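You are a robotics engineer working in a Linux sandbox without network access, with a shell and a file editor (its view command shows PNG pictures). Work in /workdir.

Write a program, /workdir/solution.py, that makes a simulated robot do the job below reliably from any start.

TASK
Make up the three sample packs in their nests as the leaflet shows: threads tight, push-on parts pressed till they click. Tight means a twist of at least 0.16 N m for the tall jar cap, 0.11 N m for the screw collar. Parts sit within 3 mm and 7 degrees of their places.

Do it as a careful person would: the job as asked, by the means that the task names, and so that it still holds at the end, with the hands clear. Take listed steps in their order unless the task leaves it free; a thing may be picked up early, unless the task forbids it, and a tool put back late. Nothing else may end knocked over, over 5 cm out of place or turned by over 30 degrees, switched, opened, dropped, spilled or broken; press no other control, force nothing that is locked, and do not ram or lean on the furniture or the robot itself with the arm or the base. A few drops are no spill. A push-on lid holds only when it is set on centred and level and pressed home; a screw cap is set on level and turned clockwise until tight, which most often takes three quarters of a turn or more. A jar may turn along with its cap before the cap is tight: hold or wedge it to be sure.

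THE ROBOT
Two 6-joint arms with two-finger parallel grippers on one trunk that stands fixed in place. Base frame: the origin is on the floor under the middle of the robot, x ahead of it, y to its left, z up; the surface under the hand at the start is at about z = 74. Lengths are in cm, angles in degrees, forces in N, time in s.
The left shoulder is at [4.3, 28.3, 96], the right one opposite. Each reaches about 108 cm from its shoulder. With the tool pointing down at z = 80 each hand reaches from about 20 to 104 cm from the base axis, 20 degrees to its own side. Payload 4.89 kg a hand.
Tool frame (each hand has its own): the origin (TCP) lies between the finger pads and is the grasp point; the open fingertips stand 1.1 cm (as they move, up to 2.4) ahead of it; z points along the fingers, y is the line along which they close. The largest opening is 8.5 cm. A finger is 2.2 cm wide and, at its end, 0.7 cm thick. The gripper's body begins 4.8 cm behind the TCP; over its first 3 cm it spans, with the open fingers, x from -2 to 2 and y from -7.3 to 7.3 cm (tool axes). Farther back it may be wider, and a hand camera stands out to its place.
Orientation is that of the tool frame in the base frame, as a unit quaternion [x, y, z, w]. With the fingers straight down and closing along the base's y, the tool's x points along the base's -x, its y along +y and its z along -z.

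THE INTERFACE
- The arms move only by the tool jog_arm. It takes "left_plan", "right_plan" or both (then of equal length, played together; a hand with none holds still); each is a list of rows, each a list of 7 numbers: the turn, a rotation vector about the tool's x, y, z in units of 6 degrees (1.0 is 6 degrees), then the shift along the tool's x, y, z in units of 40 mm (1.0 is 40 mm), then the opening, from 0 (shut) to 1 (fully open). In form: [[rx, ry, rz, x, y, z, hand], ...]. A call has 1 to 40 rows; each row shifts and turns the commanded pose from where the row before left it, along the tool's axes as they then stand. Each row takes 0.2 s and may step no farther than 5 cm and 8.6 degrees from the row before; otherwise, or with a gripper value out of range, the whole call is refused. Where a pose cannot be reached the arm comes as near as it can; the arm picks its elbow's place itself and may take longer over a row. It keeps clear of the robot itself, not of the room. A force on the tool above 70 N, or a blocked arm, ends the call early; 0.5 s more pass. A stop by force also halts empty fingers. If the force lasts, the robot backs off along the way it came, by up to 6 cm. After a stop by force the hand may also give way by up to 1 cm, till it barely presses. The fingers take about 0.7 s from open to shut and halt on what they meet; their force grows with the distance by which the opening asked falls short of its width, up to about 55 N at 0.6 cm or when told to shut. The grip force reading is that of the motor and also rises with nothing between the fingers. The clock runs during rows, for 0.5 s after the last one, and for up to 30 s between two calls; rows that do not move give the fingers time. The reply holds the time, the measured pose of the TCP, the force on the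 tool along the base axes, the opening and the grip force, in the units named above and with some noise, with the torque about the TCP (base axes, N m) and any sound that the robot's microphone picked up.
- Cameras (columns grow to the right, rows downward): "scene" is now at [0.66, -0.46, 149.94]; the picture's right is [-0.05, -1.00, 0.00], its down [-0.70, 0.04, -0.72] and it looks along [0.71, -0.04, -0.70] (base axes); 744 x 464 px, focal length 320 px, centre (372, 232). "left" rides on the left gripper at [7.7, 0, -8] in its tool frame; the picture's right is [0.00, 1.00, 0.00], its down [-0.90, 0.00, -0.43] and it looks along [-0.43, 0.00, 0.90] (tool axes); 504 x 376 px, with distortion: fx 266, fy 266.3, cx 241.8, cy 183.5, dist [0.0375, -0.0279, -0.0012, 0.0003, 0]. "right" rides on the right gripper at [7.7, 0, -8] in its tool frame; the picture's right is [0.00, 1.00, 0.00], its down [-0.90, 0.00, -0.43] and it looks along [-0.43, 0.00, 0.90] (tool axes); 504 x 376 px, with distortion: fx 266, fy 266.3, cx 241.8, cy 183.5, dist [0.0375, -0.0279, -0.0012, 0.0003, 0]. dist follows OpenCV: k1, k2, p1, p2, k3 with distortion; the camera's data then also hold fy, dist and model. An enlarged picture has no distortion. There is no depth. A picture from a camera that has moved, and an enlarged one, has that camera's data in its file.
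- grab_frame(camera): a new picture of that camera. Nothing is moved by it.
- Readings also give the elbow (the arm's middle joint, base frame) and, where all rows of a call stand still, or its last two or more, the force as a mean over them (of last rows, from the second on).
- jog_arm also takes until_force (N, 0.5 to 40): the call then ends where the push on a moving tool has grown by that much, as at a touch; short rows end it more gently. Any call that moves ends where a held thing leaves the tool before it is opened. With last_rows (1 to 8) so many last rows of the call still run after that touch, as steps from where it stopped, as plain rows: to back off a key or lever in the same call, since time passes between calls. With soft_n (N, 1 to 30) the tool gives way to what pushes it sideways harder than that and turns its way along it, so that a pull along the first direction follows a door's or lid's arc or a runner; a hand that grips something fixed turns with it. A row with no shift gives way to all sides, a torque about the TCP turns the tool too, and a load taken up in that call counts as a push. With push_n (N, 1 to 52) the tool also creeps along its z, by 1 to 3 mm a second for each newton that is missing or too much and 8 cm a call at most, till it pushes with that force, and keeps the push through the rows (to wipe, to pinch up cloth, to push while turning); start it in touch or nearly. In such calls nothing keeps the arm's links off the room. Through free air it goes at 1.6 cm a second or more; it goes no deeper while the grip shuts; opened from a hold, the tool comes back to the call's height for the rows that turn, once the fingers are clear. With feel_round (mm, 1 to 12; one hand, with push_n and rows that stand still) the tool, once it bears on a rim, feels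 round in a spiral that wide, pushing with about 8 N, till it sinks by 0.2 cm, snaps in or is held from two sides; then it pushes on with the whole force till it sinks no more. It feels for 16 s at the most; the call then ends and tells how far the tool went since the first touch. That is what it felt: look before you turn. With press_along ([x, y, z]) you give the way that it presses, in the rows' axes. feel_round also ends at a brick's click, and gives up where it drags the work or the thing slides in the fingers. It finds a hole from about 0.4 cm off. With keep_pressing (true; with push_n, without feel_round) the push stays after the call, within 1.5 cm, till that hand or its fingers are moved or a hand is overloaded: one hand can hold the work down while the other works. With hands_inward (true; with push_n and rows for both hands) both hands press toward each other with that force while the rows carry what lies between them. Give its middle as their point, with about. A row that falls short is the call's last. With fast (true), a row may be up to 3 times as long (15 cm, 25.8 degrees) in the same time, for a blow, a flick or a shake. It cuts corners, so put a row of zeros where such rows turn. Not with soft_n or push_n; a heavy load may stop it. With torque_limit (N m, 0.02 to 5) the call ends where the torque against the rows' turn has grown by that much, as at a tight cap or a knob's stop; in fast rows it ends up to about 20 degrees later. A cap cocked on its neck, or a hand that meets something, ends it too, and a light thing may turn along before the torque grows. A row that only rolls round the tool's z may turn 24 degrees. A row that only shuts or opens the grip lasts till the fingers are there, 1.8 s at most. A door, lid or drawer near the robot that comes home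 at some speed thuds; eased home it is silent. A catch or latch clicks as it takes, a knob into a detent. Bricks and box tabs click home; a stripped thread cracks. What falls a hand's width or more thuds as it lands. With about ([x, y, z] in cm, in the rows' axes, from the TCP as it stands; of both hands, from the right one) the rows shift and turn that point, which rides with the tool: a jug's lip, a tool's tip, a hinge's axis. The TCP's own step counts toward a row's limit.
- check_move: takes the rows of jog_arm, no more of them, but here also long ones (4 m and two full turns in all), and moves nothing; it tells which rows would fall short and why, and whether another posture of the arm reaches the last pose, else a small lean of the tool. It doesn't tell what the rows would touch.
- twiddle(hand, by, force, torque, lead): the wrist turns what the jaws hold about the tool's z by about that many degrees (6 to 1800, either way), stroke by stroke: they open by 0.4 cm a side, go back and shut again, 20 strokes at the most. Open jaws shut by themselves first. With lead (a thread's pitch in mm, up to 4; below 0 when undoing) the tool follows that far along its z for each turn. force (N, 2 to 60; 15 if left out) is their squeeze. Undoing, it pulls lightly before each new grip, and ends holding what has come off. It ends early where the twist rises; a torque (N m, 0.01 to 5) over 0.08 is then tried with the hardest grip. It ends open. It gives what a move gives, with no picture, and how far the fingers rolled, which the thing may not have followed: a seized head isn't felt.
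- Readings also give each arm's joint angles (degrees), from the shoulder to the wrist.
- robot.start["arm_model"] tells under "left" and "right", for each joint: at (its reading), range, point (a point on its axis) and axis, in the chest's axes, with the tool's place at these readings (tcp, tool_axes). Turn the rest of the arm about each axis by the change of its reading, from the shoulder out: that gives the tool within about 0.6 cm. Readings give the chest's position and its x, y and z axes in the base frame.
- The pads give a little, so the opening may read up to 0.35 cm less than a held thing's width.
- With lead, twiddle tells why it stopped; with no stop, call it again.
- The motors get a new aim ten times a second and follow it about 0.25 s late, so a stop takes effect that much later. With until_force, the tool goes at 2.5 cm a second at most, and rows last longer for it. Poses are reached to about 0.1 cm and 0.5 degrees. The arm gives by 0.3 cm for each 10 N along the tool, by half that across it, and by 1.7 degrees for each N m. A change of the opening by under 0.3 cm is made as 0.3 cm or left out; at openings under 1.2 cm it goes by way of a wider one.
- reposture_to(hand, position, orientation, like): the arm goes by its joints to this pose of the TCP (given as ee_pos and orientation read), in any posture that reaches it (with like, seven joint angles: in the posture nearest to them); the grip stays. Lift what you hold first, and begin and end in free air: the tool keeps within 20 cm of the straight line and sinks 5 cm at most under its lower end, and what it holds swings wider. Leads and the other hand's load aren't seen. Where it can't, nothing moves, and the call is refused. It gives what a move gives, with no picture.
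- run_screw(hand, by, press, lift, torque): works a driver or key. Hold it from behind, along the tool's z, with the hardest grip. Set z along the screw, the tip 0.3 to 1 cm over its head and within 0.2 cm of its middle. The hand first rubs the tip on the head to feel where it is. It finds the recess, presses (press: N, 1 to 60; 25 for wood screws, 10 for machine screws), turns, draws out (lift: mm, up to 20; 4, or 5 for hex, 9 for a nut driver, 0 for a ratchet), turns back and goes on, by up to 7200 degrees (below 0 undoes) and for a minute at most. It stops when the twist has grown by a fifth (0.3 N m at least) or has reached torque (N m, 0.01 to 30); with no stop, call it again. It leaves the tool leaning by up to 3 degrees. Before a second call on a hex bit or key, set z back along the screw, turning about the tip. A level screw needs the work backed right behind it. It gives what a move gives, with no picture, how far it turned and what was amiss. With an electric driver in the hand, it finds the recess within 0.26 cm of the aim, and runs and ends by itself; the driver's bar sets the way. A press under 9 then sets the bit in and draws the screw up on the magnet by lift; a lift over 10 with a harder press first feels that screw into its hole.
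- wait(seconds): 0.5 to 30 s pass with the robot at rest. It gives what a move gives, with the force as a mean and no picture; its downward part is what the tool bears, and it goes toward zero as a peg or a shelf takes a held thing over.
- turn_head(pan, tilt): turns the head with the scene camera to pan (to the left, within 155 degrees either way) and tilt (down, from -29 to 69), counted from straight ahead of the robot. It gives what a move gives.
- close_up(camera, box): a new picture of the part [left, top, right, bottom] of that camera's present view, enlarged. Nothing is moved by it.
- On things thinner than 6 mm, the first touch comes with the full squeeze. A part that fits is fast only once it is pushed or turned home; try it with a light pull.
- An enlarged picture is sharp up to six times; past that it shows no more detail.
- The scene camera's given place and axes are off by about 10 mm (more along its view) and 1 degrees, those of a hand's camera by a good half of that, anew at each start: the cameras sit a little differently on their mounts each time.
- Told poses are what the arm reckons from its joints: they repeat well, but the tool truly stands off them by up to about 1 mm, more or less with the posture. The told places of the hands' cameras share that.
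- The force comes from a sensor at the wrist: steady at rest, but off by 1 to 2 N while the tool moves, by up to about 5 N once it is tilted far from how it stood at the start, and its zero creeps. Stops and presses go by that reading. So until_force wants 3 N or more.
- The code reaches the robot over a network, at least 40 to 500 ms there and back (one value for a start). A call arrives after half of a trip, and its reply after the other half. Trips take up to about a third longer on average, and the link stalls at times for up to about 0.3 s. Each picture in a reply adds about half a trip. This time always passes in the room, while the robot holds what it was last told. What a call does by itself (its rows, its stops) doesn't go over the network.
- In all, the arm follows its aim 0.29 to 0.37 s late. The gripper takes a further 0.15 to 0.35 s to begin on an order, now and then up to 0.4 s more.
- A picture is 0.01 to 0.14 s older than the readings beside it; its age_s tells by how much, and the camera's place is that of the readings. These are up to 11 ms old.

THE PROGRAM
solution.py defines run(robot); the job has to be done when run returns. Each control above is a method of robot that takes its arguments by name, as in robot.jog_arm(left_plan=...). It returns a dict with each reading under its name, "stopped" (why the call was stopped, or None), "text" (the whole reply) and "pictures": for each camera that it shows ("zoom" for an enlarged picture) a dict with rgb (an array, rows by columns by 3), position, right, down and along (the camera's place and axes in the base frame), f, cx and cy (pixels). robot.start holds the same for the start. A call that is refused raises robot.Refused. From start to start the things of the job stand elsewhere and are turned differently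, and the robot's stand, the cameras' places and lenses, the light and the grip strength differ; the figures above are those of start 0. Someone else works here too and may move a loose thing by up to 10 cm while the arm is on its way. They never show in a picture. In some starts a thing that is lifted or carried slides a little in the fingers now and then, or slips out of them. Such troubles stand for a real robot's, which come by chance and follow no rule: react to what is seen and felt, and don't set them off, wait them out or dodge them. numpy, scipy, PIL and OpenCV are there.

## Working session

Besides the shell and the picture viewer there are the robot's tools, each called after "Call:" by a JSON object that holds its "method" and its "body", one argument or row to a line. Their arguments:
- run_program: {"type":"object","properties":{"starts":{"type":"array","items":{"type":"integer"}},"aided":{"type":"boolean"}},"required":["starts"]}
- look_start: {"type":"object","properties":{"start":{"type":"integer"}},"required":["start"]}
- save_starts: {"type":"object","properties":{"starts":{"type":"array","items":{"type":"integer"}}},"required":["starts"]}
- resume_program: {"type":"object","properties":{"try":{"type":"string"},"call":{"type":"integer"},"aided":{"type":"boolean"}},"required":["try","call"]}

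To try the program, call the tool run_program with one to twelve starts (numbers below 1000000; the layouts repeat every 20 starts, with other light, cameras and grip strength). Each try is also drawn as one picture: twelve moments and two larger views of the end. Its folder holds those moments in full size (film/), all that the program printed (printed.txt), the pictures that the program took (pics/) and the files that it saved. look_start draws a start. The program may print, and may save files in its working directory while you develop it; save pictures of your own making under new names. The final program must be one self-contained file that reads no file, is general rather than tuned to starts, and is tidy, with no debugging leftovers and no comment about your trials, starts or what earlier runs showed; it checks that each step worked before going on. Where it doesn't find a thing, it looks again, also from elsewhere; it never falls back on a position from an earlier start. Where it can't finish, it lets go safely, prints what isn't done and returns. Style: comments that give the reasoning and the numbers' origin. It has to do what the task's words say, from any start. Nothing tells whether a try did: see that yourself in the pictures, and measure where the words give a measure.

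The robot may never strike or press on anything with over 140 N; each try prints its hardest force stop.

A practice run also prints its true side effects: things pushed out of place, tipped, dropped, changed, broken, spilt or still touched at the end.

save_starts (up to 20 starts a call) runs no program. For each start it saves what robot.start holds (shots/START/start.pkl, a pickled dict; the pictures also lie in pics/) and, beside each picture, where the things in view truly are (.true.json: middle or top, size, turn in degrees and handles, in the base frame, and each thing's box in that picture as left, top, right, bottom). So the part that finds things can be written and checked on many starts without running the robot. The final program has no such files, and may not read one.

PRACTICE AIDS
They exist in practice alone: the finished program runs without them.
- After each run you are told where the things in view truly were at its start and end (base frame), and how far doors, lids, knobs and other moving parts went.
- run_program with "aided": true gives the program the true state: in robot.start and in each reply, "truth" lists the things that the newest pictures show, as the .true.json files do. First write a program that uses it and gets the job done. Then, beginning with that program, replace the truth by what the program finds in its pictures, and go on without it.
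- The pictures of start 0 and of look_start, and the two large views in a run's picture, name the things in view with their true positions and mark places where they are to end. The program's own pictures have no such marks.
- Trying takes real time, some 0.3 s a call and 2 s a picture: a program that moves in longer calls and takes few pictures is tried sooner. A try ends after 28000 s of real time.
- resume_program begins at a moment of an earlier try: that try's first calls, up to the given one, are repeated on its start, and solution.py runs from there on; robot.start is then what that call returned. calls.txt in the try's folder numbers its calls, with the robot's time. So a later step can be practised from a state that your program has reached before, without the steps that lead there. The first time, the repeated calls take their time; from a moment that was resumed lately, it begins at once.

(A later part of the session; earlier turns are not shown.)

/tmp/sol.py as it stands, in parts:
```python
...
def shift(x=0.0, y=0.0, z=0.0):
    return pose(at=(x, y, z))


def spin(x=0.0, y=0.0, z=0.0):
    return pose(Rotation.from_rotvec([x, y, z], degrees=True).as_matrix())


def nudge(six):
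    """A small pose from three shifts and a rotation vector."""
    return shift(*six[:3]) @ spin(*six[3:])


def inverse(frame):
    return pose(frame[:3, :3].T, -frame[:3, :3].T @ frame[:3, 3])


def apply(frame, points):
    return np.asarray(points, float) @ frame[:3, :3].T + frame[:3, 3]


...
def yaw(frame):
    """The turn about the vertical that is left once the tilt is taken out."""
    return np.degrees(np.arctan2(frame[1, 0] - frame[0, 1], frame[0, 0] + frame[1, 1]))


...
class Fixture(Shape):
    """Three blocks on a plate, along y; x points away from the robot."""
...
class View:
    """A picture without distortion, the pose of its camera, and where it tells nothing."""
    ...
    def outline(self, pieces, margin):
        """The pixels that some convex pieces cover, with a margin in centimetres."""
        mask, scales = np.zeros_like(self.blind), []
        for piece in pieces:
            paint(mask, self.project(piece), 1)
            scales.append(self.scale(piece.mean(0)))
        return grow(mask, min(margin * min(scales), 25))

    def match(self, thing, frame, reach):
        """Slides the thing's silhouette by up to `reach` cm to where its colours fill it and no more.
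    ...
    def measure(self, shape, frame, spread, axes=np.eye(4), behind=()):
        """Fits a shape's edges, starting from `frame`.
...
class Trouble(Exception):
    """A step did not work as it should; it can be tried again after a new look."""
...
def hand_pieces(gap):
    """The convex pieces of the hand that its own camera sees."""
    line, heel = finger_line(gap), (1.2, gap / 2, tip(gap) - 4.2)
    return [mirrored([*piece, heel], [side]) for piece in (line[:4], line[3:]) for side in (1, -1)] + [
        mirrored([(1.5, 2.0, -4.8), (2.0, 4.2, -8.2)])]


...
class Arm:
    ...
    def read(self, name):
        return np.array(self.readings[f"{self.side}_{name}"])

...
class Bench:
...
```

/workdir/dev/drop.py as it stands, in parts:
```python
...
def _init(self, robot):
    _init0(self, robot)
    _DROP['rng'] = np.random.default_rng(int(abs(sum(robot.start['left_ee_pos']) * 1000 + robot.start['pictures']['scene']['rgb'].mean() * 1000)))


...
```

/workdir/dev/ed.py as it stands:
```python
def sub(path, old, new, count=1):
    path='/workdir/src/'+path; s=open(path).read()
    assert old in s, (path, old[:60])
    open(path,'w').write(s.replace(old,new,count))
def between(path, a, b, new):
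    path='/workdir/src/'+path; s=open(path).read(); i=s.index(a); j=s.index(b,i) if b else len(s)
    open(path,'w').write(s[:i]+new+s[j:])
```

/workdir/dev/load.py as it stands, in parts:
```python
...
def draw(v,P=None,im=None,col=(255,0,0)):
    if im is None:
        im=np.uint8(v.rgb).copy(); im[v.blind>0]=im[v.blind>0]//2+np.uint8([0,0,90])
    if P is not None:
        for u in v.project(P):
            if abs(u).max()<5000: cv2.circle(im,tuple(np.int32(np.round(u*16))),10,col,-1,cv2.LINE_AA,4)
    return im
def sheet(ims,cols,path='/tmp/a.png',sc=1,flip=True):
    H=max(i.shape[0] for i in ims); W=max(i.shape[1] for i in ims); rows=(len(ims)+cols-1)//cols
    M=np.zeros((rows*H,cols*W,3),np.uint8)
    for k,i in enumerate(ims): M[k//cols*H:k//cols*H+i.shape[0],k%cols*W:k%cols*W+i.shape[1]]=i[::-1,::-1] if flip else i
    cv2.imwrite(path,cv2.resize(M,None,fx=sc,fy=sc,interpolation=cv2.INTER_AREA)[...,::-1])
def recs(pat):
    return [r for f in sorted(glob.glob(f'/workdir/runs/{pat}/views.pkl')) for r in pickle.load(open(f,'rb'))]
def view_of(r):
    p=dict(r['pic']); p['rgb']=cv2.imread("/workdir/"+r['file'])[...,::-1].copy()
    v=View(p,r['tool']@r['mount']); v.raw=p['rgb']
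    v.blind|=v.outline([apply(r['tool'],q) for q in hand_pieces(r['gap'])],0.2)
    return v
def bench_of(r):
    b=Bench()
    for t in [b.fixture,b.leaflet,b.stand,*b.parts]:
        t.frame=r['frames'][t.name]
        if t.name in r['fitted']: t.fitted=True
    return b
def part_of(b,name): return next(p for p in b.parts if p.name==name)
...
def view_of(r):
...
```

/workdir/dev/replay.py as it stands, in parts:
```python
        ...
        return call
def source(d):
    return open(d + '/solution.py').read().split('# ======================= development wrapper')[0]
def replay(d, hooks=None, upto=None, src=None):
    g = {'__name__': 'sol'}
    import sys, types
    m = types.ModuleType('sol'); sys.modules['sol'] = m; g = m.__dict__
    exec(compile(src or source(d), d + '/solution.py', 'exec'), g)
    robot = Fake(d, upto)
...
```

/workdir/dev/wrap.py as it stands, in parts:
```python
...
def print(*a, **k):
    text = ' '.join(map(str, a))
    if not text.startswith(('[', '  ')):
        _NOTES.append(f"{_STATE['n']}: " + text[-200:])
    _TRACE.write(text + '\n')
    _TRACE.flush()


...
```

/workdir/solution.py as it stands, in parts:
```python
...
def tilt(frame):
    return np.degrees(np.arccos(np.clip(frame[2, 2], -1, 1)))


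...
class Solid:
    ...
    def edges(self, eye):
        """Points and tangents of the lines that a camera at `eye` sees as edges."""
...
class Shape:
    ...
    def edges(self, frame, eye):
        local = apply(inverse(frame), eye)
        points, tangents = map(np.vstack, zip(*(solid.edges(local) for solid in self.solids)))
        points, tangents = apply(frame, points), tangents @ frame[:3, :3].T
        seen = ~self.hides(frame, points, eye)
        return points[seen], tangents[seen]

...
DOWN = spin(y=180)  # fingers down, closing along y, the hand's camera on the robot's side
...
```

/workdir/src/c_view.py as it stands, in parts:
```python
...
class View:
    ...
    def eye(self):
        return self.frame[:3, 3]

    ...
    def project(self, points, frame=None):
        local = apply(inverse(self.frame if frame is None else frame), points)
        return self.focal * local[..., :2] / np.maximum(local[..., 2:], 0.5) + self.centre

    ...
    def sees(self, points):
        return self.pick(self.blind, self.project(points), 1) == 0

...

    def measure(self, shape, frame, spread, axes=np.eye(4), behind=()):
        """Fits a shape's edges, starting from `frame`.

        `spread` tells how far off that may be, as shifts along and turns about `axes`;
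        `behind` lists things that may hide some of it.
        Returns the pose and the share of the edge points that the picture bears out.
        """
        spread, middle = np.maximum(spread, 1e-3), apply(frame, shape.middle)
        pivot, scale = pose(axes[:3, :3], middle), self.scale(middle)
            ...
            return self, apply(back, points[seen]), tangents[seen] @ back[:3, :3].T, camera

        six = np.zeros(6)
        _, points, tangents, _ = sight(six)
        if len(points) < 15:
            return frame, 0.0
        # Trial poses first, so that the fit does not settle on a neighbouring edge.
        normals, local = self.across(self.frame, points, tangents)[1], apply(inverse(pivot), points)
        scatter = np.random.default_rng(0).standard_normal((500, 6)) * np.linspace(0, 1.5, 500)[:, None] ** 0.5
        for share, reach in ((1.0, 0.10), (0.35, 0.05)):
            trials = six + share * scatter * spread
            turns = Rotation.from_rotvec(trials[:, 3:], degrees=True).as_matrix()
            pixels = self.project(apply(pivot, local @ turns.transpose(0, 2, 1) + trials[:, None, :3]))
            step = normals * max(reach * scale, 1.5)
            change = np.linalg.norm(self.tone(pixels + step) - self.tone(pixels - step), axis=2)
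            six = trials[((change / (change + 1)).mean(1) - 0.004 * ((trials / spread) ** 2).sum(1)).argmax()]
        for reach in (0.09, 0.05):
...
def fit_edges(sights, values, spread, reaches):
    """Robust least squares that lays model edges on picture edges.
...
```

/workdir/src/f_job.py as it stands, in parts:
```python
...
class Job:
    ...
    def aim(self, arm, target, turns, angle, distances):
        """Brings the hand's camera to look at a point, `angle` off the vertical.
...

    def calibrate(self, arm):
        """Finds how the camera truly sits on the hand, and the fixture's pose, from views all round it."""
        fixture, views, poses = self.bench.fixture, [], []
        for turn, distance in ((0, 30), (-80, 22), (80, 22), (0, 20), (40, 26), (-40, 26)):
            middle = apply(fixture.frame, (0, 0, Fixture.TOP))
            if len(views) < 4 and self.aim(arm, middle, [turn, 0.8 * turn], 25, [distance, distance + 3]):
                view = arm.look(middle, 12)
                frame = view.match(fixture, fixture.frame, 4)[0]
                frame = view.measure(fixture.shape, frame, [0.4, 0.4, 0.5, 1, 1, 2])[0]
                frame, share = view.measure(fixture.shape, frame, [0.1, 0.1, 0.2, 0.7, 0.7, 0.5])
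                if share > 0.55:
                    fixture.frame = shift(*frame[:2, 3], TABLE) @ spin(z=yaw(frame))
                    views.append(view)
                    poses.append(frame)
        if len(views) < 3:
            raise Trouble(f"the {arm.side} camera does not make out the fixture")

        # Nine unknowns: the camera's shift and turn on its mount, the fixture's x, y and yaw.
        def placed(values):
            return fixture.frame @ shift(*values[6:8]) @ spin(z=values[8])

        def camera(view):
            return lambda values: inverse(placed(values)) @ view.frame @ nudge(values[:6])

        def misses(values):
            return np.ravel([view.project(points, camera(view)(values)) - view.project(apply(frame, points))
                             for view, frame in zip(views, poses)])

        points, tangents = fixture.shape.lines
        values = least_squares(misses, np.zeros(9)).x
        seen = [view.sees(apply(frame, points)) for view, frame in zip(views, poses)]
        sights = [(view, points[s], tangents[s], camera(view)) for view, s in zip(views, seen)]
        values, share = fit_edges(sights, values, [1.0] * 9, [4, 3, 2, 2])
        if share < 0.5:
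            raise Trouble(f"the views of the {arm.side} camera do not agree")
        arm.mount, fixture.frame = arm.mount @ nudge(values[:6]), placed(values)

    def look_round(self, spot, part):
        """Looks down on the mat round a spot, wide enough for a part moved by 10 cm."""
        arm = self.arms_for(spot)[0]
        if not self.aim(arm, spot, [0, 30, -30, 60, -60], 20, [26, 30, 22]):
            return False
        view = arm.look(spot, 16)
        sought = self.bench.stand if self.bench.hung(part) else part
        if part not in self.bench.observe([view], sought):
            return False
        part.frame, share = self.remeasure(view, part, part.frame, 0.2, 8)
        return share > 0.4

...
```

```bash
cd /workdir && export OPENBLAS_NUM_THREADS=1; cat > /tmp/c2.py <<'E'
exec(open('/workdir/dev/load.py').read())
R=pickle.load(open(sys.argv[1],'rb')); b=Bench(); F=b.fixture
rng=np.random.default_rng(1)
def old(view,fr):
    frame = view.match(F, fr, 4)[0]
    frame = view.measure(F.shape, frame, [0.4, 0.4, 0.5, 1, 1, 2])[0]
    return view.measure(F.shape, frame, [0.1, 0.1, 0.2, 0.7, 0.7, 0.5])
def new(view,fr):
    frame=view.match(F,fr,4)[0]
    for changes in ([shift(z=z) for z in np.arange(-3,3.1,0.5)],[spin(z=a) for a in range(-4,5)]):
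        frame=max((view.match(F,frame@c,3) for c in changes),key=lambda e:e[1])[0]
    sil=frame
    for k in (1,0.5,0.2):
        frame,share=view.measure(F.shape,frame,k*np.array([0.4,0.4,0.5,1.5,1.5,1.5]))
    new.d=(frame[:3,3]-sil[:3,3])
    return frame,share
res=[]
for r in R:
    p=dict(r['pic']); p['rgb']=cv2.imread(r['file'])[...,::-1].copy()
    row=[]
    for k in (0,1):
        v=View(p,r['tool']@r['mount'],r['mat']); v.blind|=v.outline([apply(r['tool'],q) for q in hand_pieces(r['gap'])],0.2)
        v.frame=v.frame@nudge(k*rng.standard_normal(6)*[0.4,0.4,0.8,0.5,0.5,0.5])
        t=time.time(); a=old(v,r['fixture'])[1]; t1=time.time(); c=new(v,r['fixture'])[1]; t2=time.time()
        row+=[a,c]
    res.append(row+list(new.d))
    if min(row[1],row[3])<0.8: print(r['run'],r['side'],r['file'][-12:],np.array(row),new.d)
res=np.array(res); print((res[:,:4]>0.8).mean(0),res[:,4:].mean(0),res[:,4:].std(0),t1-t,t2-t1)
E
(python3 /tmp/c2.py /tmp/cal1.pkl > /tmp/o1 & python3 /tmp/c2.py /tmp/cal2.pkl >/tmp/o2; wait); cat /tmp/o1 /tmp/o2
```

```text
runs/017_start13 right 016_zoom.png [0.94  0.332 0.936 0.324] [-0.136  0.716  0.701]
runs/017_start13 right 020_zoom.png [0.929 0.481 0.365 0.352] [-0.076  0.27  -0.028]
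runs/017_start13 left 031_zoom.png [0.89  0.307 0.307 0.89 ] [ 0.002  0.431 -0.641]
runs/017_start13 left 034_zoom.png [0.944 0.296 0.94  0.371] [-0.244 -0.126  1.091]
runs/017_start15 right 019_zoom.png [0.357 0.404 0.254 0.985] [-0.011 -0.379 -1.107]
runs/017_start15 left 034_zoom.png [0.936 0.299 0.47  0.279] [0.121 0.779 0.276]
runs/017_start15 left 038_zoom.png [0.969 0.275 0.601 0.332] [ 0.29  -0.525 -0.611]
runs/017_start7 right 016_zoom.png [0.366 0.5   0.287 0.894] [ 0.029 -0.227 -1.016]
runs/017_start7 right 019_zoom.png [0.36  0.34  0.287 0.965] [ 0.009 -0.152 -0.701]
runs/017_start7 left 033_zoom.png [0.254 0.319 0.35  0.945] [ 0.035 -0.194 -1.109]
runs/017_start7 left 036_zoom.png [0.311 0.365 0.328 0.977] [-0.018 -1.261 -0.453]
runs/017_start9 left 036_zoom.png [0.945 0.291 0.95  0.365] [ 0.409  0.895 -1.28 ]
runs/017_start9 left 039_zoom.png [0.972 0.295 0.429 0.266] [-0.097 -0.282  0.557]
[0.8   0.675 0.55  0.825] [ 0.015  0.019 -0.353] [0.137 0.381 0.618] 0.0814058780670166 0.31061506271362305
runs/018_start27 right 016_zoom.png [0.4   0.423 0.463 0.533] [-0.161 -0.437  1.226]
runs/018_start27 right 019_zoom.png [0.418 0.365 0.414 0.385] [-0.109 -0.196  0.153]
runs/018_start27 left 034_zoom.png [0.982 0.357 0.982 0.361] [-0.221  0.332  1.076]
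runs/018_start27 left 037_zoom.png [0.969 0.311 0.96  0.328] [-0.067  0.743  0.606]
runs/018_start5 right 016_zoom.png [0.859 0.262 0.868 0.328] [-0.019 -0.19   0.828]
runs/018_start5 right 020_zoom.png [0.961 0.307 0.365 0.961] [ 0.004 -0.433 -0.452]
runs/018_start5 left 031_zoom.png [0.954 0.27  0.23  0.959] [-0.008 -0.237 -1.158]
runs/018_start5 left 034_zoom.png [0.947 0.521 0.938 0.287] [0.207 0.106 0.179]
runs/018_start6 right 019_zoom.png [0.409 0.639 0.328 0.4  ] [-0.041 -0.945  0.023]
runs/018_start6 left 033_zoom.png [0.922 0.279 0.909 0.311] [0.066 0.14  0.023]
runs/018_start6 left 036_zoom.png [0.951 0.303 0.956 0.361] [-0.156  0.11   1.389]
runs/018_start8 right 016_zoom.png [0.859 0.303 0.716 0.213] [ 0.327  0.498 -0.486]
runs/018_start8 right 019_zoom.png [0.897 0.275 0.897 0.311] [-0.016 -1.042  0.759]
runs/018_start8 left 028_zoom.png [0.949 0.275 0.189 0.408] [-0.186  0.572  0.152]
runs/018_start8 left 031_zoom.png [0.981 0.479 0.981 0.254] [-0.097  0.003  0.94 ]
runs/019_start10 right 016_zoom.png [0.973 0.299 0.973 0.25 ] [-0.025  0.295  0.052]
runs/019_start10 right 019_zoom.png [0.822 0.328 0.445 0.27 ] [0.089 0.235 0.449]
runs/019_start10 left 028_zoom.png [0.968 0.532 0.184 0.968] [-0.032  0.287 -0.846]
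runs/019_start10 left 031_zoom.png [0.946 0.339 0.951 0.27 ] [ 0.434  0.022 -0.568]
runs/019_start11 right 016_zoom.png [0.266 0.405 0.329 0.934] [-0.07   0.373 -0.91 ]
runs/019_start11 left 034_zoom.png [0.489 0.473 0.935 0.238] [0.114 0.596 0.262]
runs/019_start11 left 037_zoom.png [0.352 0.377 0.316 0.969] [-0.013 -0.33  -0.838]
runs/019_start12 right 016_zoom.png [0.932 0.23  0.932 0.172] [ 0.362  0.467 -0.506]
runs/019_start12 right 019_zoom.png [0.981 0.263 0.336 0.332] [-0.103 -0.447  0.104]
runs/019_start12 left 028_zoom.png [0.349 0.27  0.955 0.258] [-0.06   0.015  0.158]
runs/019_start12 left 031_zoom.png [0.975 0.463 0.98  0.357] [-0.118  0.223  1.16 ]
runs/019_start14 right 016_zoom.png [0.404 0.46  0.32  0.328] [-0.161  0.473  0.437]
runs/019_start14 right 020_zoom.png [0.433 0.333 0.305 0.973] [-0.017 -0.515 -0.699]
[0.766 0.636 0.649 0.714] [ 0.002  0.015 -0.181] [0.171 0.335 0.644] 0.07625341415405273 0.41805434226989746
```

```bash
cd /workdir && export OPENBLAS_NUM_THREADS=1; cat > /tmp/e4.py <<'E'
exec(open('/workdir/dev/ed.py').read())
sub('c_view.py','def measure(self, shape, frame, spread, axes=np.eye(4), behind=()):','def measure(self, shape, frame, spread, axes=np.eye(4), behind=(), tries=500):')
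sub('c_view.py','''scatter = np.random.default_rng(0).standard_normal((500, 6)) * np.linspace(0, 1.5, 500)[:, None] ** 0.5''',
'''scatter = np.random.default_rng(0).standard_normal((tries, 6)) * np.linspace(0, 1.5, tries)[:, None] ** 0.5''')
between('f_job.py','    def calibrate','    def look_round','''    def calibrate(self, arm):
        """Finds how the camera truly sits on the hand, and the fixture's pose, from views all round it."""
        fixture, views, poses = self.bench.fixture, [], []
        points, tangents = fixture.shape.lines
        # Nine unknowns: the camera's shift and turn on its mount, the fixture's x, y and yaw.
        values, spread = np.zeros(9), np.array([0.6] * 6 + [3.0] * 3)

        def placed(values):
            return fixture.frame @ shift(*values[6:8]) @ spin(z=values[8])

        def camera(view):
            return lambda values: inverse(placed(values)) @ view.frame @ nudge(values[:6])

        def misses(values):
            pixels = [view.project(points, camera(view)(values)) - view.project(apply(frame, points))
                      for view, frame in zip(views, poses)]
            return np.r_[np.ravel(pixels), 10 * values / spread]

        for turn, distance in ((0, 30), (-40, 26), (-80, 22), (0, 20), (40, 26), (80, 22)):
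            middle = apply(placed(values), (0, 0, Fixture.TOP))
            if not self.aim(arm, middle, [turn, 0.8 * turn], 25, [distance, distance + 3]):
                continue
            view = arm.look(middle, 12)
            # Each view starts from where those before it put the fixture; the first, from its silhouette.
            frame = view.frame @ inverse(camera(view)(values))
            if not views:
                for changes in ([shift(z=z / 2) for z in range(-5, 6)], [spin(z=a) for a in range(-4, 5)]):
                    frame = max((view.match(fixture, frame @ c, 5) for c in changes), key=lambda entry: entry[1])[0]
            for doubt in (0.2, 0.5, 1.0):
                found = view.measure(fixture.shape, frame, doubt * np.array([1, 1, 1, 0.7, 0.7, 1.5]), tries=4000)[0]
                found, share = view.measure(fixture.shape, found, [0.1, 0.1, 0.2, 0.7, 0.7, 0.5])
                # A true fit bears out over 0.8 of the edges, a false one up to 0.65.
                if share > 0.72:
                    views.append(view)
                    poses.append(found)
                    values = least_squares(misses, values).x
                    break
        if len(views) < 3:
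            raise Trouble(f"the {arm.side} camera does not make out the fixture")
        seen = [view.sees(apply(frame, points)) for view, frame in zip(views, poses)]
        sights = [(view, points[s], tangents[s], camera(view)) for view, s in zip(views, seen)]
        values, share = fit_edges(sights, values, spread, [4, 3, 2, 2])
        if share < 0.5:
            raise Trouble(f"the views of the {arm.side} camera do not agree")
        arm.mount, fixture.frame = arm.mount @ nudge(values[:6]), placed(values)

''')
E
python3 /tmp/e4.py
cat > /tmp/c3.py <<'E'
exec(open('/workdir/dev/load.py').read())
import itertools
R=pickle.load(open(sys.argv[1],'rb')); rng=np.random.default_rng(2)
m0=View.measure; sh=[]
def m1(*a,**k):
    r=m0(*a,**k)
    if 'tries' not in k: sh.append(r[1])
    return r
View.measure=m1
class A: pass
for key,g in itertools.groupby(R,lambda r:(r['run'],r['side'])):
    g=list(g)
    for k in (0,1):
        job=Job.__new__(Job); job.bench=Bench(); job.bench.fixture.frame=g[0]['fixture']@shift(*k*rng.standard_normal(2))
        arm=A(); arm.side=key[1]; arm.mount=g[0]['mount']@nudge(k*rng.standard_normal(6)*[0.4,0.4,0.8,0.5,0.5,0.5]); it=list(g); sh.clear()
        job.aim=lambda *a: bool(it)
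        def look(*a):
            r=it.pop(0); p=dict(r['pic']); p['rgb']=cv2.imread(r['file'])[...,::-1].copy()
            v=View(p,r['tool']@arm.mount,r['mat']); v.blind|=v.outline([apply(r['tool'],q) for q in hand_pieces(r['gap'])],0.2); return v
        arm.look=look; t=time.time()
        try: job.calibrate(arm); e=inverse(g[0]['mount'])@arm.mount; s=f"{e[:3,3]} {job.bench.fixture.frame[:2,3]}"
        except Trouble as e: s=str(e)
        if k==0 and '14' not in key[0][9:] and min(sh)>0.72: continue
        print(key[0][9:],key[1][0],k,' '.join(f'{x*100:.0f}' for x in sh),s,f'{time.time()-t:.1f}s',flush=True)
E
(python3 /tmp/c3.py /tmp/cal1.pkl > /tmp/o1 2>&1 & python3 /tmp/c3.py /tmp/cal2.pkl >/tmp/o2 2>&1; wait); cat /tmp/o1 /tmp/o2
```

```text
start13 r 0 39 99 94 94 96 [0.123 0.091 0.413] [78.451  1.101] 2.7s
start13 r 1 44 98 94 92 95 [0.124 0.088 0.412] [78.45   1.102] 2.3s
start13 l 1 97 36 89 94 98 [-0.007 -0.833 -0.152] [78.497  0.979] 2.2s
start15 r 0 40 95 95 99 94 99 100 [-0.272  0.427  0.871] [73.494 -9.014] 3.5s
start15 r 1 59 95 23 95 99 94 99 99 [-0.256  0.426  0.87 ] [73.493 -9.016] 3.4s
start15 l 1 98 93 97 97 [ 0.226  0.069 -0.308] [73.466 -8.987] 1.7s
start7 r 1 96 74 98 92 100 95 [ 0.074 -0.775  0.809] [68.493  0.994] 2.4s
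start7 l 1 97 94 98 93 98 100 [-0.315 -0.2    0.732] [68.506  1.037] 2.6s
start9 r 0 36 99 92 99 96 98 99 [0.87  0.045 0.702] [73.492 -8.996] 2.5s
start9 r 1 52 100 92 99 96 98 100 [0.864 0.043 0.703] [73.491 -8.996] 2.5s
start9 l 1 98 93 97 94 [0.037 0.194 0.19 ] [73.511 -8.997] 1.6s
start27 r 1 98 96 97 93 98 98 [0.183 0.075 0.709] [68.531  0.86 ] 2.7s
start27 l 1 98 40 99 96 95 [-0.04  -0.161 -0.067] [68.454  0.957] 1.9s
start5 r 1 47 46 97 88 96 97 [-0.027 -0.125 -0.906] [63.415 -9.027] 2.3s
start5 l 1 98 96 95 95 [-0.216  0.065  0.181] [63.463 -9.063] 1.7s
start6 r 0 50 97 94 99 96 98 100 [-0.428  0.404  0.892] [58.5   -9.058] 2.9s
start6 r 1 50 96 22 94 99 96 98 100 [-0.426  0.406  0.892] [58.5   -9.058] 3.1s
start6 l 1 96 92 95 94 [-0.041  0.019 -0.63 ] [58.52  -9.014] 1.7s
start8 r 1 95 40 86 90 97 [ 0.081  0.172 -0.553] [63.472  5.958] 1.9s
start8 l 1 98 95 98 95 [0.199 0.418 0.18 ] [63.49   5.949] 1.6s
start10 r 1 97 97 81 94 [-0.493  0.026 -0.629] [63.556 -9.016] 1.5s
start10 l 1 98 96 95 94 [-0.372 -0.089  0.374] [63.509 -9.03 ] 1.5s
start11 r 0 56 95 93 94 93 99 98 [ 0.204 -0.329  0.431] [68.527  5.944] 3.0s
start11 r 1 49 95 93 93 93 99 97 [ 0.202 -0.33   0.432] [68.527  5.946] 3.1s
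start11 l 1 98 94 96 95 100 99 [0.288 0.053 0.59 ] [68.514  5.974] 2.5s
start12 r 1 96 92 98 91 [0.017 0.123 0.042] [63.465  0.991] 1.7s
start12 l 1 95 47 95 98 93 97 [-0.281  0.592  0.174] [63.499  1.014] 2.4s
start14 r 0 97 91 98 94 99 99 [0.075 0.003 0.561] [63.567 -9.09 ] 2.4s
start14 r 1 97 28 92 97 94 99 99 [0.073 0.    0.559] [63.566 -9.09 ] 2.6s
start14 l 0 98 42 95 90 96 98 100 [-1.225  0.015  1.961] [63.534 -9.016] 3.2s
start14 l 1 98 44 94 90 96 98 100 [-1.225  0.015  1.96 ] [63.535 -9.016] 2.6s
```

```bash
cd /workdir && grep -A42 "=========== square bottle" runs/019_start12/trace.txt | cut -c1-230
```

```text
[  49   99.7] fit =========== square bottle
[  52  107.4]     measure -> share 0.88 moved [-0.09 -0.    0.01] [0.   0.   5.47]
[  52  107.4]   look_round -> True square bottle at [ 57.83 -39.22  78.01] yaw 80 tilt 0 ERR [ 0.03 -0.02  0.01] yaw 90 truetilt 0
[  54  110.5]     measure -> share 0.78 moved [ 0.03  0.04 -0.05] [ 0.   -0.   -0.48]
[  54  110.5]   find_front -> square bottle at [ 57.86 -39.17  77.97] yaw -10 tilt 0 ERR [ 0.06  0.03 -0.03] yaw -0 truetilt 0
[  54  110.5]   plan -> right final=True pick yaw -10 slant 0 put yaw 0 open 5.4 goal [63.49  1.03 75.4 ]
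[  56  113.1]     measure -> share 0.80 moved [-0.07 -0.03  0.07] [-0.   -0.    0.89]
[  58  117.2]     jog 9 {'until_force': 8} z 80.82 F [-0.1, 0.3, -0.1] Tz -0.03 gap 5.44  
[  59  119.3]   take -> square bottle at [ 57.8  -39.21  78.03] yaw -9 tilt 0 ERR [-0.   -0.01  0.03] yaw -0 truetilt 0 gap 3.8 hold [ 0.02  0.    6.79 -0.01 -0.11  0.18]
DROP square bottle at [63.59  1.04 85.18]
trying again: the right arm did not get where it should: None
[  62  126.6]   set_down [ 60.   -36.    74.02] tilt 0
[  63  128.6]     jog 16 {} z 86.03 F [-0.4, -0.5, 3.0] Tz -0.02 gap 2.28 stopped in row 7 (right hand): the force on the tool passed its limit  
trying again: the right arm did not get where it should: stopped in row 7 (right hand): the force on the tool passed its limit at 70 N (the readings are from after the stop); the commanded pose is now the measured one
[  63  128.6]   set_down [ 60.   -36.    74.05] tilt 2
trying again: the right arm did not get where it should: None
[  64  132.1]   set_down [ 60.   -36.    74.06] tilt 1
trying again: the right arm did not get where it should: None
[  65  134.5]   set_down [ 60.   -36.    74.04] tilt 1
trying again: the right arm did not get where it should: None
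[  66  136.9]   set_down [ 60.   -36.    74.05] tilt 1
[  67  138.7]     jog 8 {} z 83.0 F [-0.4, -0.3, 4.6] Tz -0.01 gap 2.28 stopped in row 6 (right hand): the force on the tool passed its limit  
trying again: the right arm did not get where it should: stopped in row 6 (right hand): the force on the tool passed its limit at 70 N (the readings are from after the stop); the commanded pose is now the measured one
[  67  138.7]   set_down [ 60.   -36.    74.04] tilt 1
trying again: the right arm did not get where it should: None
[  68  141.0]   set_down [ 60.   -36.    74.04] tilt 1
trying again: the right arm did not get where it should: None
[  69  143.4]   set_down [ 60.   -36.    74.04] tilt 1
trying again: the right arm did not get where it should: None
[  70  145.8]   set_down [ 60.   -36.    74.04] tilt 1
trying again: the right arm did not get where it should: None
[  71  148.2]   set_down [ 60.   -36.    74.05] tilt 2
[  72  149.7]     jog 8 {} z 83.01 F [-0.8, 0.3, 5.8] Tz -0.01 gap 2.28 stopped in row 5 (right hand): the force on the tool passed its limit  
trying again: the right arm did not get where it should: stopped in row 5 (right hand): the force on the tool passed its limit at 82 N (the readings are from after the stop); the commanded pose is now the measured one
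[  72  149.7]   set_down [ 60.   -36.    74.05] tilt 1
trying again: the right arm did not get where it should: None
[  73  152.1] fit -> square bottle fitted=False
[  73  152.1] fit =========== airless barrel
[  73  152.1]   set_down [ 60.   -36.    74.06] tilt 2
trying again: the right arm did not get where it should: None
[  74  154.4]   set_down [ 60.   -36.    74.08] tilt 2
trying again: the right arm did not get where it should: None
[  75  156.8]   set_down [ 60.   -36.    74.09] tilt 3
```

View /workdir/runs/019_start12/film.png

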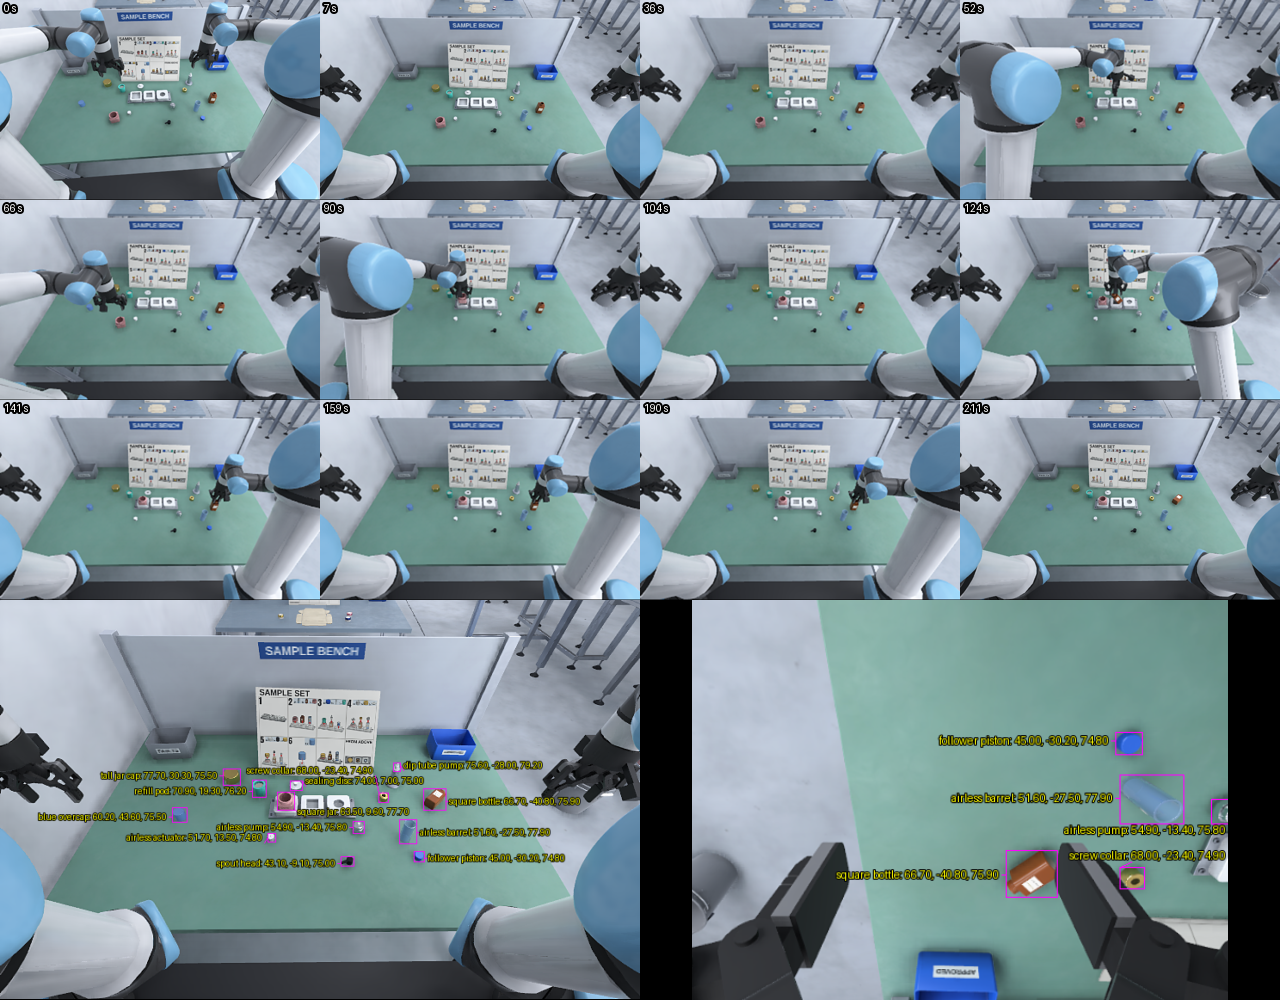

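```bash
cd /workdir && grep -B7 -A1 "left the tool" runs/006_start0/printed.txt | cut -c1-170; ls runs/006_start0; for s in 10 11; do echo; grep -A6 "^DROP" runs/019_start$s/trace.txt | cut -c1-200; done
```

```text
go left [ 62.     0.   102.55] err [-0.04  0.05 -0.1 ] [-0.08 -0.24 -0.08] F [0.3, 0.7, -0.1] gap 1.36 54.9 None t 95.9 []
sealing disc gap 1.36 [0.0, 0.7, -0.1]
zoom left [6.19844028e+01 6.27858933e-02 9.99116359e+01] [136, 154, 347, 312] 2.40 times; it has an f, cx and cy of its own 637.5
zoom right [62, 0, 100] [202, 161, 279, 218] 6.56 times; it has an f, cx and cy of its own 1743.9
go left [ 62.    1.8 101.8] err [-0.02  0.05  0.01] [ 0.18  0.04 -0.11] F [-0.3, 0.6, -1.8] gap 1.36 54.1 None t 99.4 []
zoom right [62, 0, 100] [197, 157, 284, 222] 5.80 times; it has an f, cx and cy of its own 1542.1
go left [ 62.     5.   102.55] err [-0.07 -0.1   0.07] [ 0.04  0.11 -0.03] F [-0.1, -0.1, -0.1] gap 1.36 54.7 None t 103.3 []
go left [97.5 39.3 98. ] err [-20.53 -19.86   2.67] [ -0.46   0.35 -26.01] F [-1.0, -0.3, -0.2] gap 0.0 41.2 stopped in row 6 (left hand): the held thing left the tool; t
go left [97.5  39.3  78.55] err [-0.08 -0.02 -0.01] [-0.23  0.23 -0.11] F [-0.3, -0.1, 0.2] gap 0.0 41.9 None t 110.8 []
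--
go left [ 62  25 104] err [ 0.03  0.02 -0.01] [ 0.41 -0.24  0.32] F [0.3, 0.6, 0.1] gap 5.52 0.1 None t 229.0 []
go left [ 62  12 103] err [-0.11  0.    0.05] [-0.14  0.28 -0.47] F [0.3, 1.9, -1.8] gap 5.52 0.2 None t 231.5 []
go right [ 94.3 -22.4  92. ] err [-0.2   0.   -0.18] [ 0.16 -0.2   0.15] F [-0.6, -0.2, 0.0] gap 5.84 0.3 None t 235.6 []
zoom right [ 94.3 -22.4  78. ] [163, 99, 317, 214] 3.28 times; it has an f, cx and cy of its own 873.4
go right [ 94.3  -22.4   80.79] err [0.1  0.02 0.05] [-0.29  0.29  0.01] F [-0.2, -0.1, -0.1] gap 5.84 0.0 None t 238.9 []
zoom right [ 94.3 -22.4  78. ] [119, 137, 365, 320] 2.06 times; it has an f, cx and cy of its own 548.8
square bottle gap 3.79 54.9 [-0.3, -0.1, 0.3] 241.9
go right [ 94.3 -22.4  98. ] err [-0.1  -0.04 -6.73] [-0.32 -0.18  0.01] F [-0.7, 0.2, 0.0] gap 0.0 24.5 stopped in row 7 (right hand): the held thing left the tool; the 
go right [ 62.     0.   102.79] err [-0.07 -0.04  0.13] [ 0.16 -0.    0.08] F [-0.3, -0.4, 0.3] gap 0.0 44.1 None t 246.9 []
calls.txt
film
film.png
pics
printed.txt
shots.pkl
solution.py

DROP square jar at [ 72.79 -10.38  80.5 ]
[  42   90.7]   jog 1 {} z 81.14 F [0.5, 0.1, 1.4] Tz 0.01 gap 0.0 stopped in row 1 (right hand): the held thing left the tool; the comma 
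trying again: the square jar is no longer in the fingers
[  44   94.7]     measure -> share 0.92 moved [-0.01 -0.05  0.02] [-0.    0.   -1.27]
[  44   94.7]   look_round -> True square jar at [ 74.79 -11.87  76.37] yaw -1 tilt 0 ERR [0.09 0.03 0.07] yaw -90 truetilt 0
[  46   97.9]     measure -> share 0.91 moved [-0.    0.06 -0.09] [-0.   -0.    0.04]
[  48  102.8]     measure -> share 0.90 moved [-0.06 -0.05  0.01] [ 0.   -0.    0.09]
--
DROP airless barrel at [ 68.88 -33.23  83.72]
trying again: the airless barrel is no longer in the fingers
[ 103  206.3]     measure -> share 0.97 moved [-0.08 -0.06  0.01] [-0.63 -0.36 -1.49]
[ 103  206.3]   look_round -> True airless barrel at [ 68.07 -33.68  75.66] yaw 29 tilt 91 ERR [ 0.07  0.02 -0.04] yaw -89 truetilt 90
trying again: no grip on the airless barrel is free and in reach
[ 105  209.4]     measure -> share 0.95 moved [-0.04 -0.12  0.03] [-0.8  -0.45 -1.71]
[ 105  209.4]   look_round -> True airless barrel at [ 68.13 -33.67  75.66] yaw 28 tilt 91 ERR [ 0.13  0.03 -0.04] yaw -90 truetilt 90
--
DROP refill pod at [ 54.47 -11.02  84.15]
trying again: the refill pod is no longer in the fingers
[ 136  261.9]     measure -> share 0.72 moved [ 0.18 -0.25  0.19] [ 3.09 -3.41 -5.45]
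[ 136  261.9]   look_round -> True refill pod at [ 54.92 -10.98  76.06] yaw 130 tilt 91 ERR [ 0.22  0.12 -0.04] yaw -91 truetilt 86
[ 136  261.9]   plan -> right final=False pick yaw 46 slant 48 put yaw 75 open 6.0 goal [45. -9. 74.]
[ 138  268.2]     measure -> share 0.42 moved [ 0.07 -0.02 -0.  ] [-1.27  1.61 -4.64]
trying again: the refill pod is not where it was

DROP square jar at [62.63 18.71 82.48]
trying again: the square jar is no longer in the fingers
[  54  119.7]     measure -> share 0.98 moved [-0.08  0.01 -0.01] [ 0.   -0.   -3.77]
[  54  119.7]   look_round -> True square jar at [60.32 18.83 76.34] yaw 41 tilt 0 ERR [ 0.02 -0.07  0.04] yaw 90 truetilt 0
[  56  123.7]     measure -> share 0.91 moved [ 0.05  0.02 -0.02] [ 0.   -0.   -0.17]
[  58  128.6]     measure -> share 0.93 moved [-0.01  0.02 -0.03] [ 0.    0.   -0.02]
[  60  136.0]     measure -> share 0.86 moved [-0.04 -0.01 -0.01] [0.   0.   0.01]
--
DROP square bottle at [65.04  5.46 84.92]
trying again: the square bottle is no longer in the fingers
[  97  207.1]     measure -> share 0.63 moved [-0.13  0.32 -0.03] [-2.59 -0.89 -6.85]
[  97  207.1]   look_round -> True square bottle at [55.1  -1.77 77.98] yaw 23 tilt 177 ERR [1.7  2.03 2.08] yaw 107 truetilt 90
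trying again: no grip on the square bottle is free and in reach
[ 100  217.1]     measure -> share 0.80 moved [-0.06  0.63 -0.07] [1.78 0.54 6.7 ]
[ 100  217.1]   look_round -> True square bottle at [53.45 -3.75 75.86] yaw 95 tilt 90 ERR [ 0.05  0.05 -0.04] yaw 179 truetilt 90
--
DROP airless barrel at [ 75.16 -17.19  91.38]
trying again: the airless barrel is no longer in the fingers
[ 158  339.1]     measure -> share 0.81 moved [ 0.08 -0.09  0.03] [ 0.25 -0.43 -0.96]
[ 158  339.1]   look_round -> True airless barrel at [ 81.92 -15.09  75.7 ] yaw 119 tilt 90 ERR [ 0.02  0.01 -0.  ] yaw -90 truetilt 90
[ 158  339.1]   plan -> left final=False pick yaw 29 slant 45 put yaw 60 open 5.0 goal [54.  9. 74.]
[ 161  350.8]     measure -> share 0.17 moved [-0.04  0.01 -0.02] [-0.11  0.17  2.7 ]
trying again: the airless barrel is not where it was
--
DROP refill pod at [72.72  7.55 90.2 ]
trying again: the refill pod is no longer in the fingers
[ 216  511.3]     measure -> share 0.90 moved [ 0.03 -0.09 -0.02] [-0.21  0.43  0.58]
[ 216  511.3]   look_round -> True refill pod at [ 79.49 -12.11  76.05] yaw 121 tilt 86 ERR [-0.01  0.09  0.05] yaw -95 truetilt 86
trying again: no grip on the refill pod is free and in reach
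[ 219  522.0]     measure -> share 1.00 moved [ 0.03 -0.04 -0.01] [-0.24  0.35 -0.56]
[ 219  522.0]   look_round -> True refill pod at [ 79.46 -12.21  76.06] yaw 119 tilt 86 ERR [-0.04 -0.01  0.06] yaw -97 truetilt 86
--
DROP dip tube pump at [69.44 -2.66 91.83]
trying again: the dip tube pump is no longer in the fingers
[ 249  575.0]   look_round -> False dip tube pump at [69.44 -2.62 78.5 ] yaw 0 tilt 0 ERR [0.44 1.18 1.  ] yaw 68 truetilt 86
[ 259  590.4]   look_round -> False dip tube pump: none
[ 261  594.0]   look_round -> False dip tube pump: none
[ 263  597.9]   look_round -> False dip tube pump: none
[ 265  602.8]   look_round -> False dip tube pump: none
```

```bash
cd /workdir && export OPENBLAS_NUM_THREADS=1; python3 - <<'E'
s=open('/workdir/dev/replay.py').read()
s=s.replace('''def source(d):
    return open(d + '/solution.py').read().split('# ======================= development wrapper')[0]''','''def source(d):
    s = open(d + '/solution.py').read()
    a = s.split('# ======================= development wrapper')[0]
    return a + ("\\n# ---- dev:" + s.split("\\n# ---- dev:", 1)[1] if "\\n# ---- dev:" in s else "")''')
open('/workdir/dev/replay.py','w').write(s)
s=open('/workdir/dev/drop.py').read()
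s=s.replace("robot.start['pictures']['scene']['rgb'].mean() * 1000","robot.start['pictures']['scene']['f'] * 1000 + robot.start['pictures']['left']['f'] * 1000")
open('/workdir/dev/drop.py','w').write(s)
E
(python3 dev/replay.py runs/019_start10 & python3 dev/replay.py runs/019_start11; wait); cat > /tmp/v1.py <<'E'
exec(open('/workdir/dev/load.py').read())
ims=[]
for pat,ns in (('019_start10',(103,136,138)),('019_start11',(97,161,249))):
  for r in recs(pat):
    if r['n'] not in ns: continue
    v=view_of(r); b=bench_of(r); p=part_of(b,r['part'])
    print(r['n'],r['callers'][:2],r['tool'][:3,3],yaw(r['tool']@DOWN),180-tilt(r['tool']),v.eye)
    ims.append(draw(v,p.shape.edges(p.frame,v.eye)[0] if 'confirm' in r['callers'] else None))
sheet(ims,3)
E
python3 /tmp/v1.py
```

```text
runs/019_start10 82
runs/019_start11 208
103 ['look_round', 'look_there'] [ 67.76 -32.69  93.64] 0.22918281247557198 0.3241123612937713 [ 60.014 -33.174 102.376]
136 ['look_round', 'look_there'] [ 53.38 -10.6   91.94] 0.34377364576003183 0.16205609961261302 [ 45.583 -11.152 100.626]
138 ['confirm', 'take'] [ 52.03 -12.9   82.18] 45.62481307736443 47.449671695565115 [ 43.23  -20.562  82.811]
97 ['look_round', 'look_there'] [63.58  5.28 94.91] 0.0 0.3437736457587732 [ 56.046   5.465 102.36 ]
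161 ['confirm', 'take'] [ 79.01 -16.62  80.52] 28.917275120494217 45.76781788143202 [ 69.654 -21.595  80.383]
249 ['look_round', 'look_there'] [68.27 -2.97 95.35] 0.11459152082900123 0.324112847460583 [ 60.53   -2.58  102.914]
```

View /tmp/a.png

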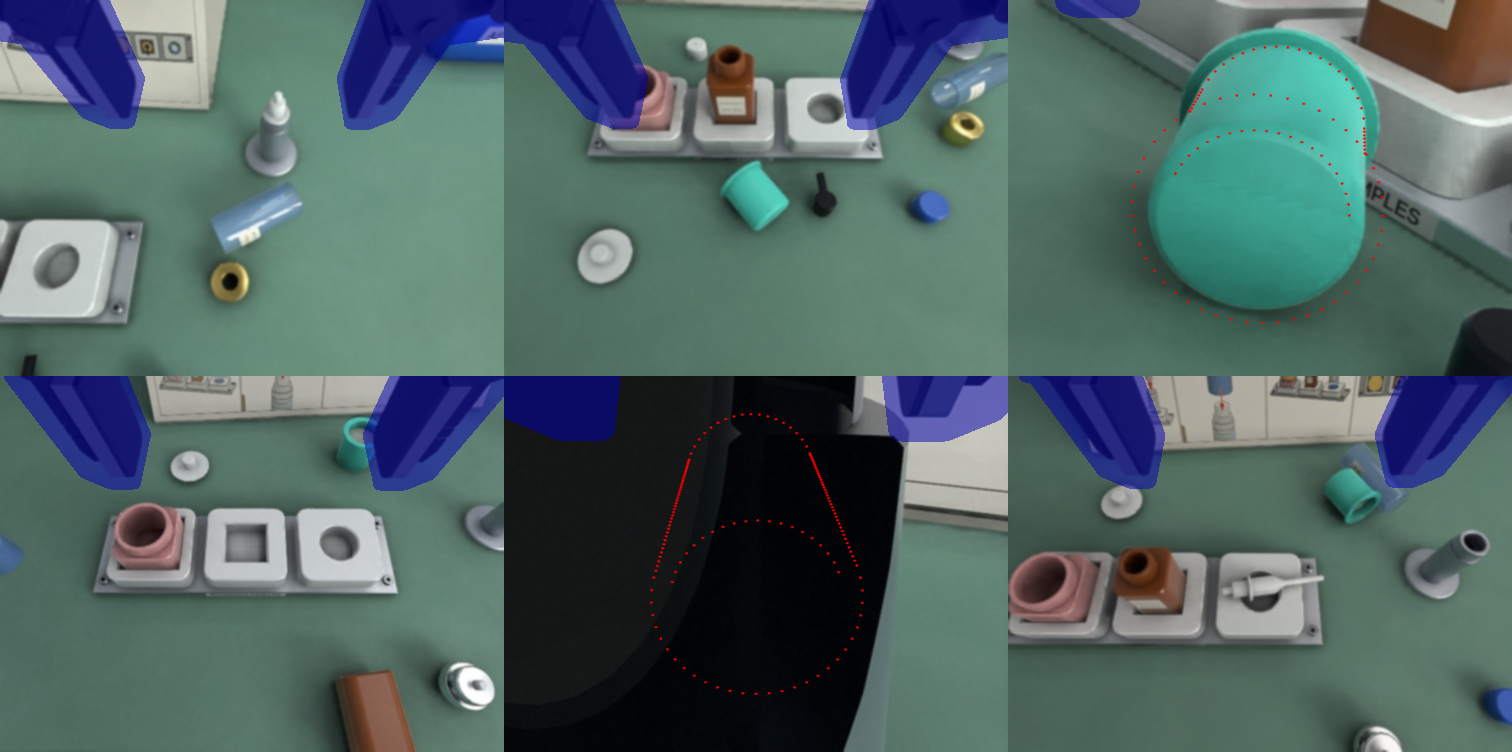

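```bash
cd /workdir && export OPENBLAS_NUM_THREADS=1; cp -r src /tmp/src_v2; for k in look_round confirm; do :; done; python3 - <<'E'
import re,glob,collections,numpy as np
S=collections.defaultdict(list)
for d in glob.glob('/workdir/runs/01[78]*'):
    L=open(d+'/trace.txt').read().split('\n')
    for a,b in zip(L,L[1:]):
        m=re.search(r'measure -> share (\S+)',a); k=re.search(r'(look_round|look_at_seat) -> True (.*?) at',b)
        if m and k: S[k.group(2),k.group(1)].append(float(m.group(1)))
    for i,l in enumerate(L):
        k=re.search(r'take -> (.*?) at',l)
        if k:
            m=[re.search(r'measure -> share (\S+)',x) for x in L[i-3:i]]; m=[x for x in m if x]
            S[k.group(1),'confirm'].append(float(m[-1].group(1)))
for n in sorted({k[0] for k in S}): print(n,[(k,min(S[n,k]),round(np.median(S[n,k]),2)) for k in ('look_round','confirm','look_at_seat')])
E
cat > /tmp/v1.py <<'E'
exec(open('/workdir/dev/load.py').read())
ims=[]
for r in recs('017_start9')+recs('017_start15'):
    if r['part'] in('follower piston','airless actuator') and ('confirm' in r['callers'] or 'line_up' in r['callers']):
        v=view_of(r); ims.append(v.raw)
sheet(ims[:8],4,sc=0.7)
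E
python3 /tmp/v1.py
```

```text
airless actuator [('look_round', 0.94, np.float64(1.0)), ('confirm', 0.94, np.float64(1.0)), ('look_at_seat', 0.9, np.float64(0.94))]
airless barrel [('look_round', 0.72, np.float64(0.88)), ('confirm', 0.81, np.float64(0.91)), ('look_at_seat', 0.78, np.float64(0.84))]
airless pump [('look_round', 0.81, np.float64(0.83)), ('confirm', 0.76, np.float64(0.84)), ('look_at_seat', 0.83, np.float64(0.87))]
blue overcap [('look_round', 0.83, np.float64(0.86)), ('confirm', 0.99, np.float64(1.0)), ('look_at_seat', 0.86, np.float64(0.88))]
dip tube pump [('look_round', 0.85, np.float64(0.92)), ('confirm', 0.94, np.float64(0.98)), ('look_at_seat', 0.89, np.float64(0.94))]
follower piston [('look_round', 0.91, np.float64(0.98)), ('confirm', 1.0, np.float64(1.0)), ('look_at_seat', 1.0, np.float64(1.0))]
refill pod [('look_round', 0.98, np.float64(0.99)), ('confirm', 0.86, np.float64(0.91)), ('look_at_seat', 0.97, np.float64(0.99))]
screw collar [('look_round', 0.68, np.float64(0.87)), ('confirm', 0.77, np.float64(0.8)), ('look_at_seat', 0.78, np.float64(0.86))]
sealing disc [('look_round', 0.94, np.float64(0.98)), ('confirm', 0.89, np.float64(0.92)), ('look_at_seat', 0.68, np.float64(0.85))]
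spout head [('look_round', 0.84, np.float64(0.88)), ('confirm', 0.83, np.float64(0.88)), ('look_at_seat', 0.99, np.float64(1.0))]
square bottle [('look_round', 0.84, np.float64(0.91)), ('confirm', 0.7, np.float64(0.8)), ('look_at_seat', 0.76, np.float64(0.78))]
square jar [('look_round', 0.91, np.float64(0.97)), ('confirm', 0.85, np.float64(0.91)), ('look_at_seat', 0.79, np.float64(0.87))]
tall jar cap [('look_round', 0.75, np.float64(0.87)), ('confirm', 0.8, np.float64(0.92)), ('look_at_seat', 0.83, np.float64(0.92))]
```

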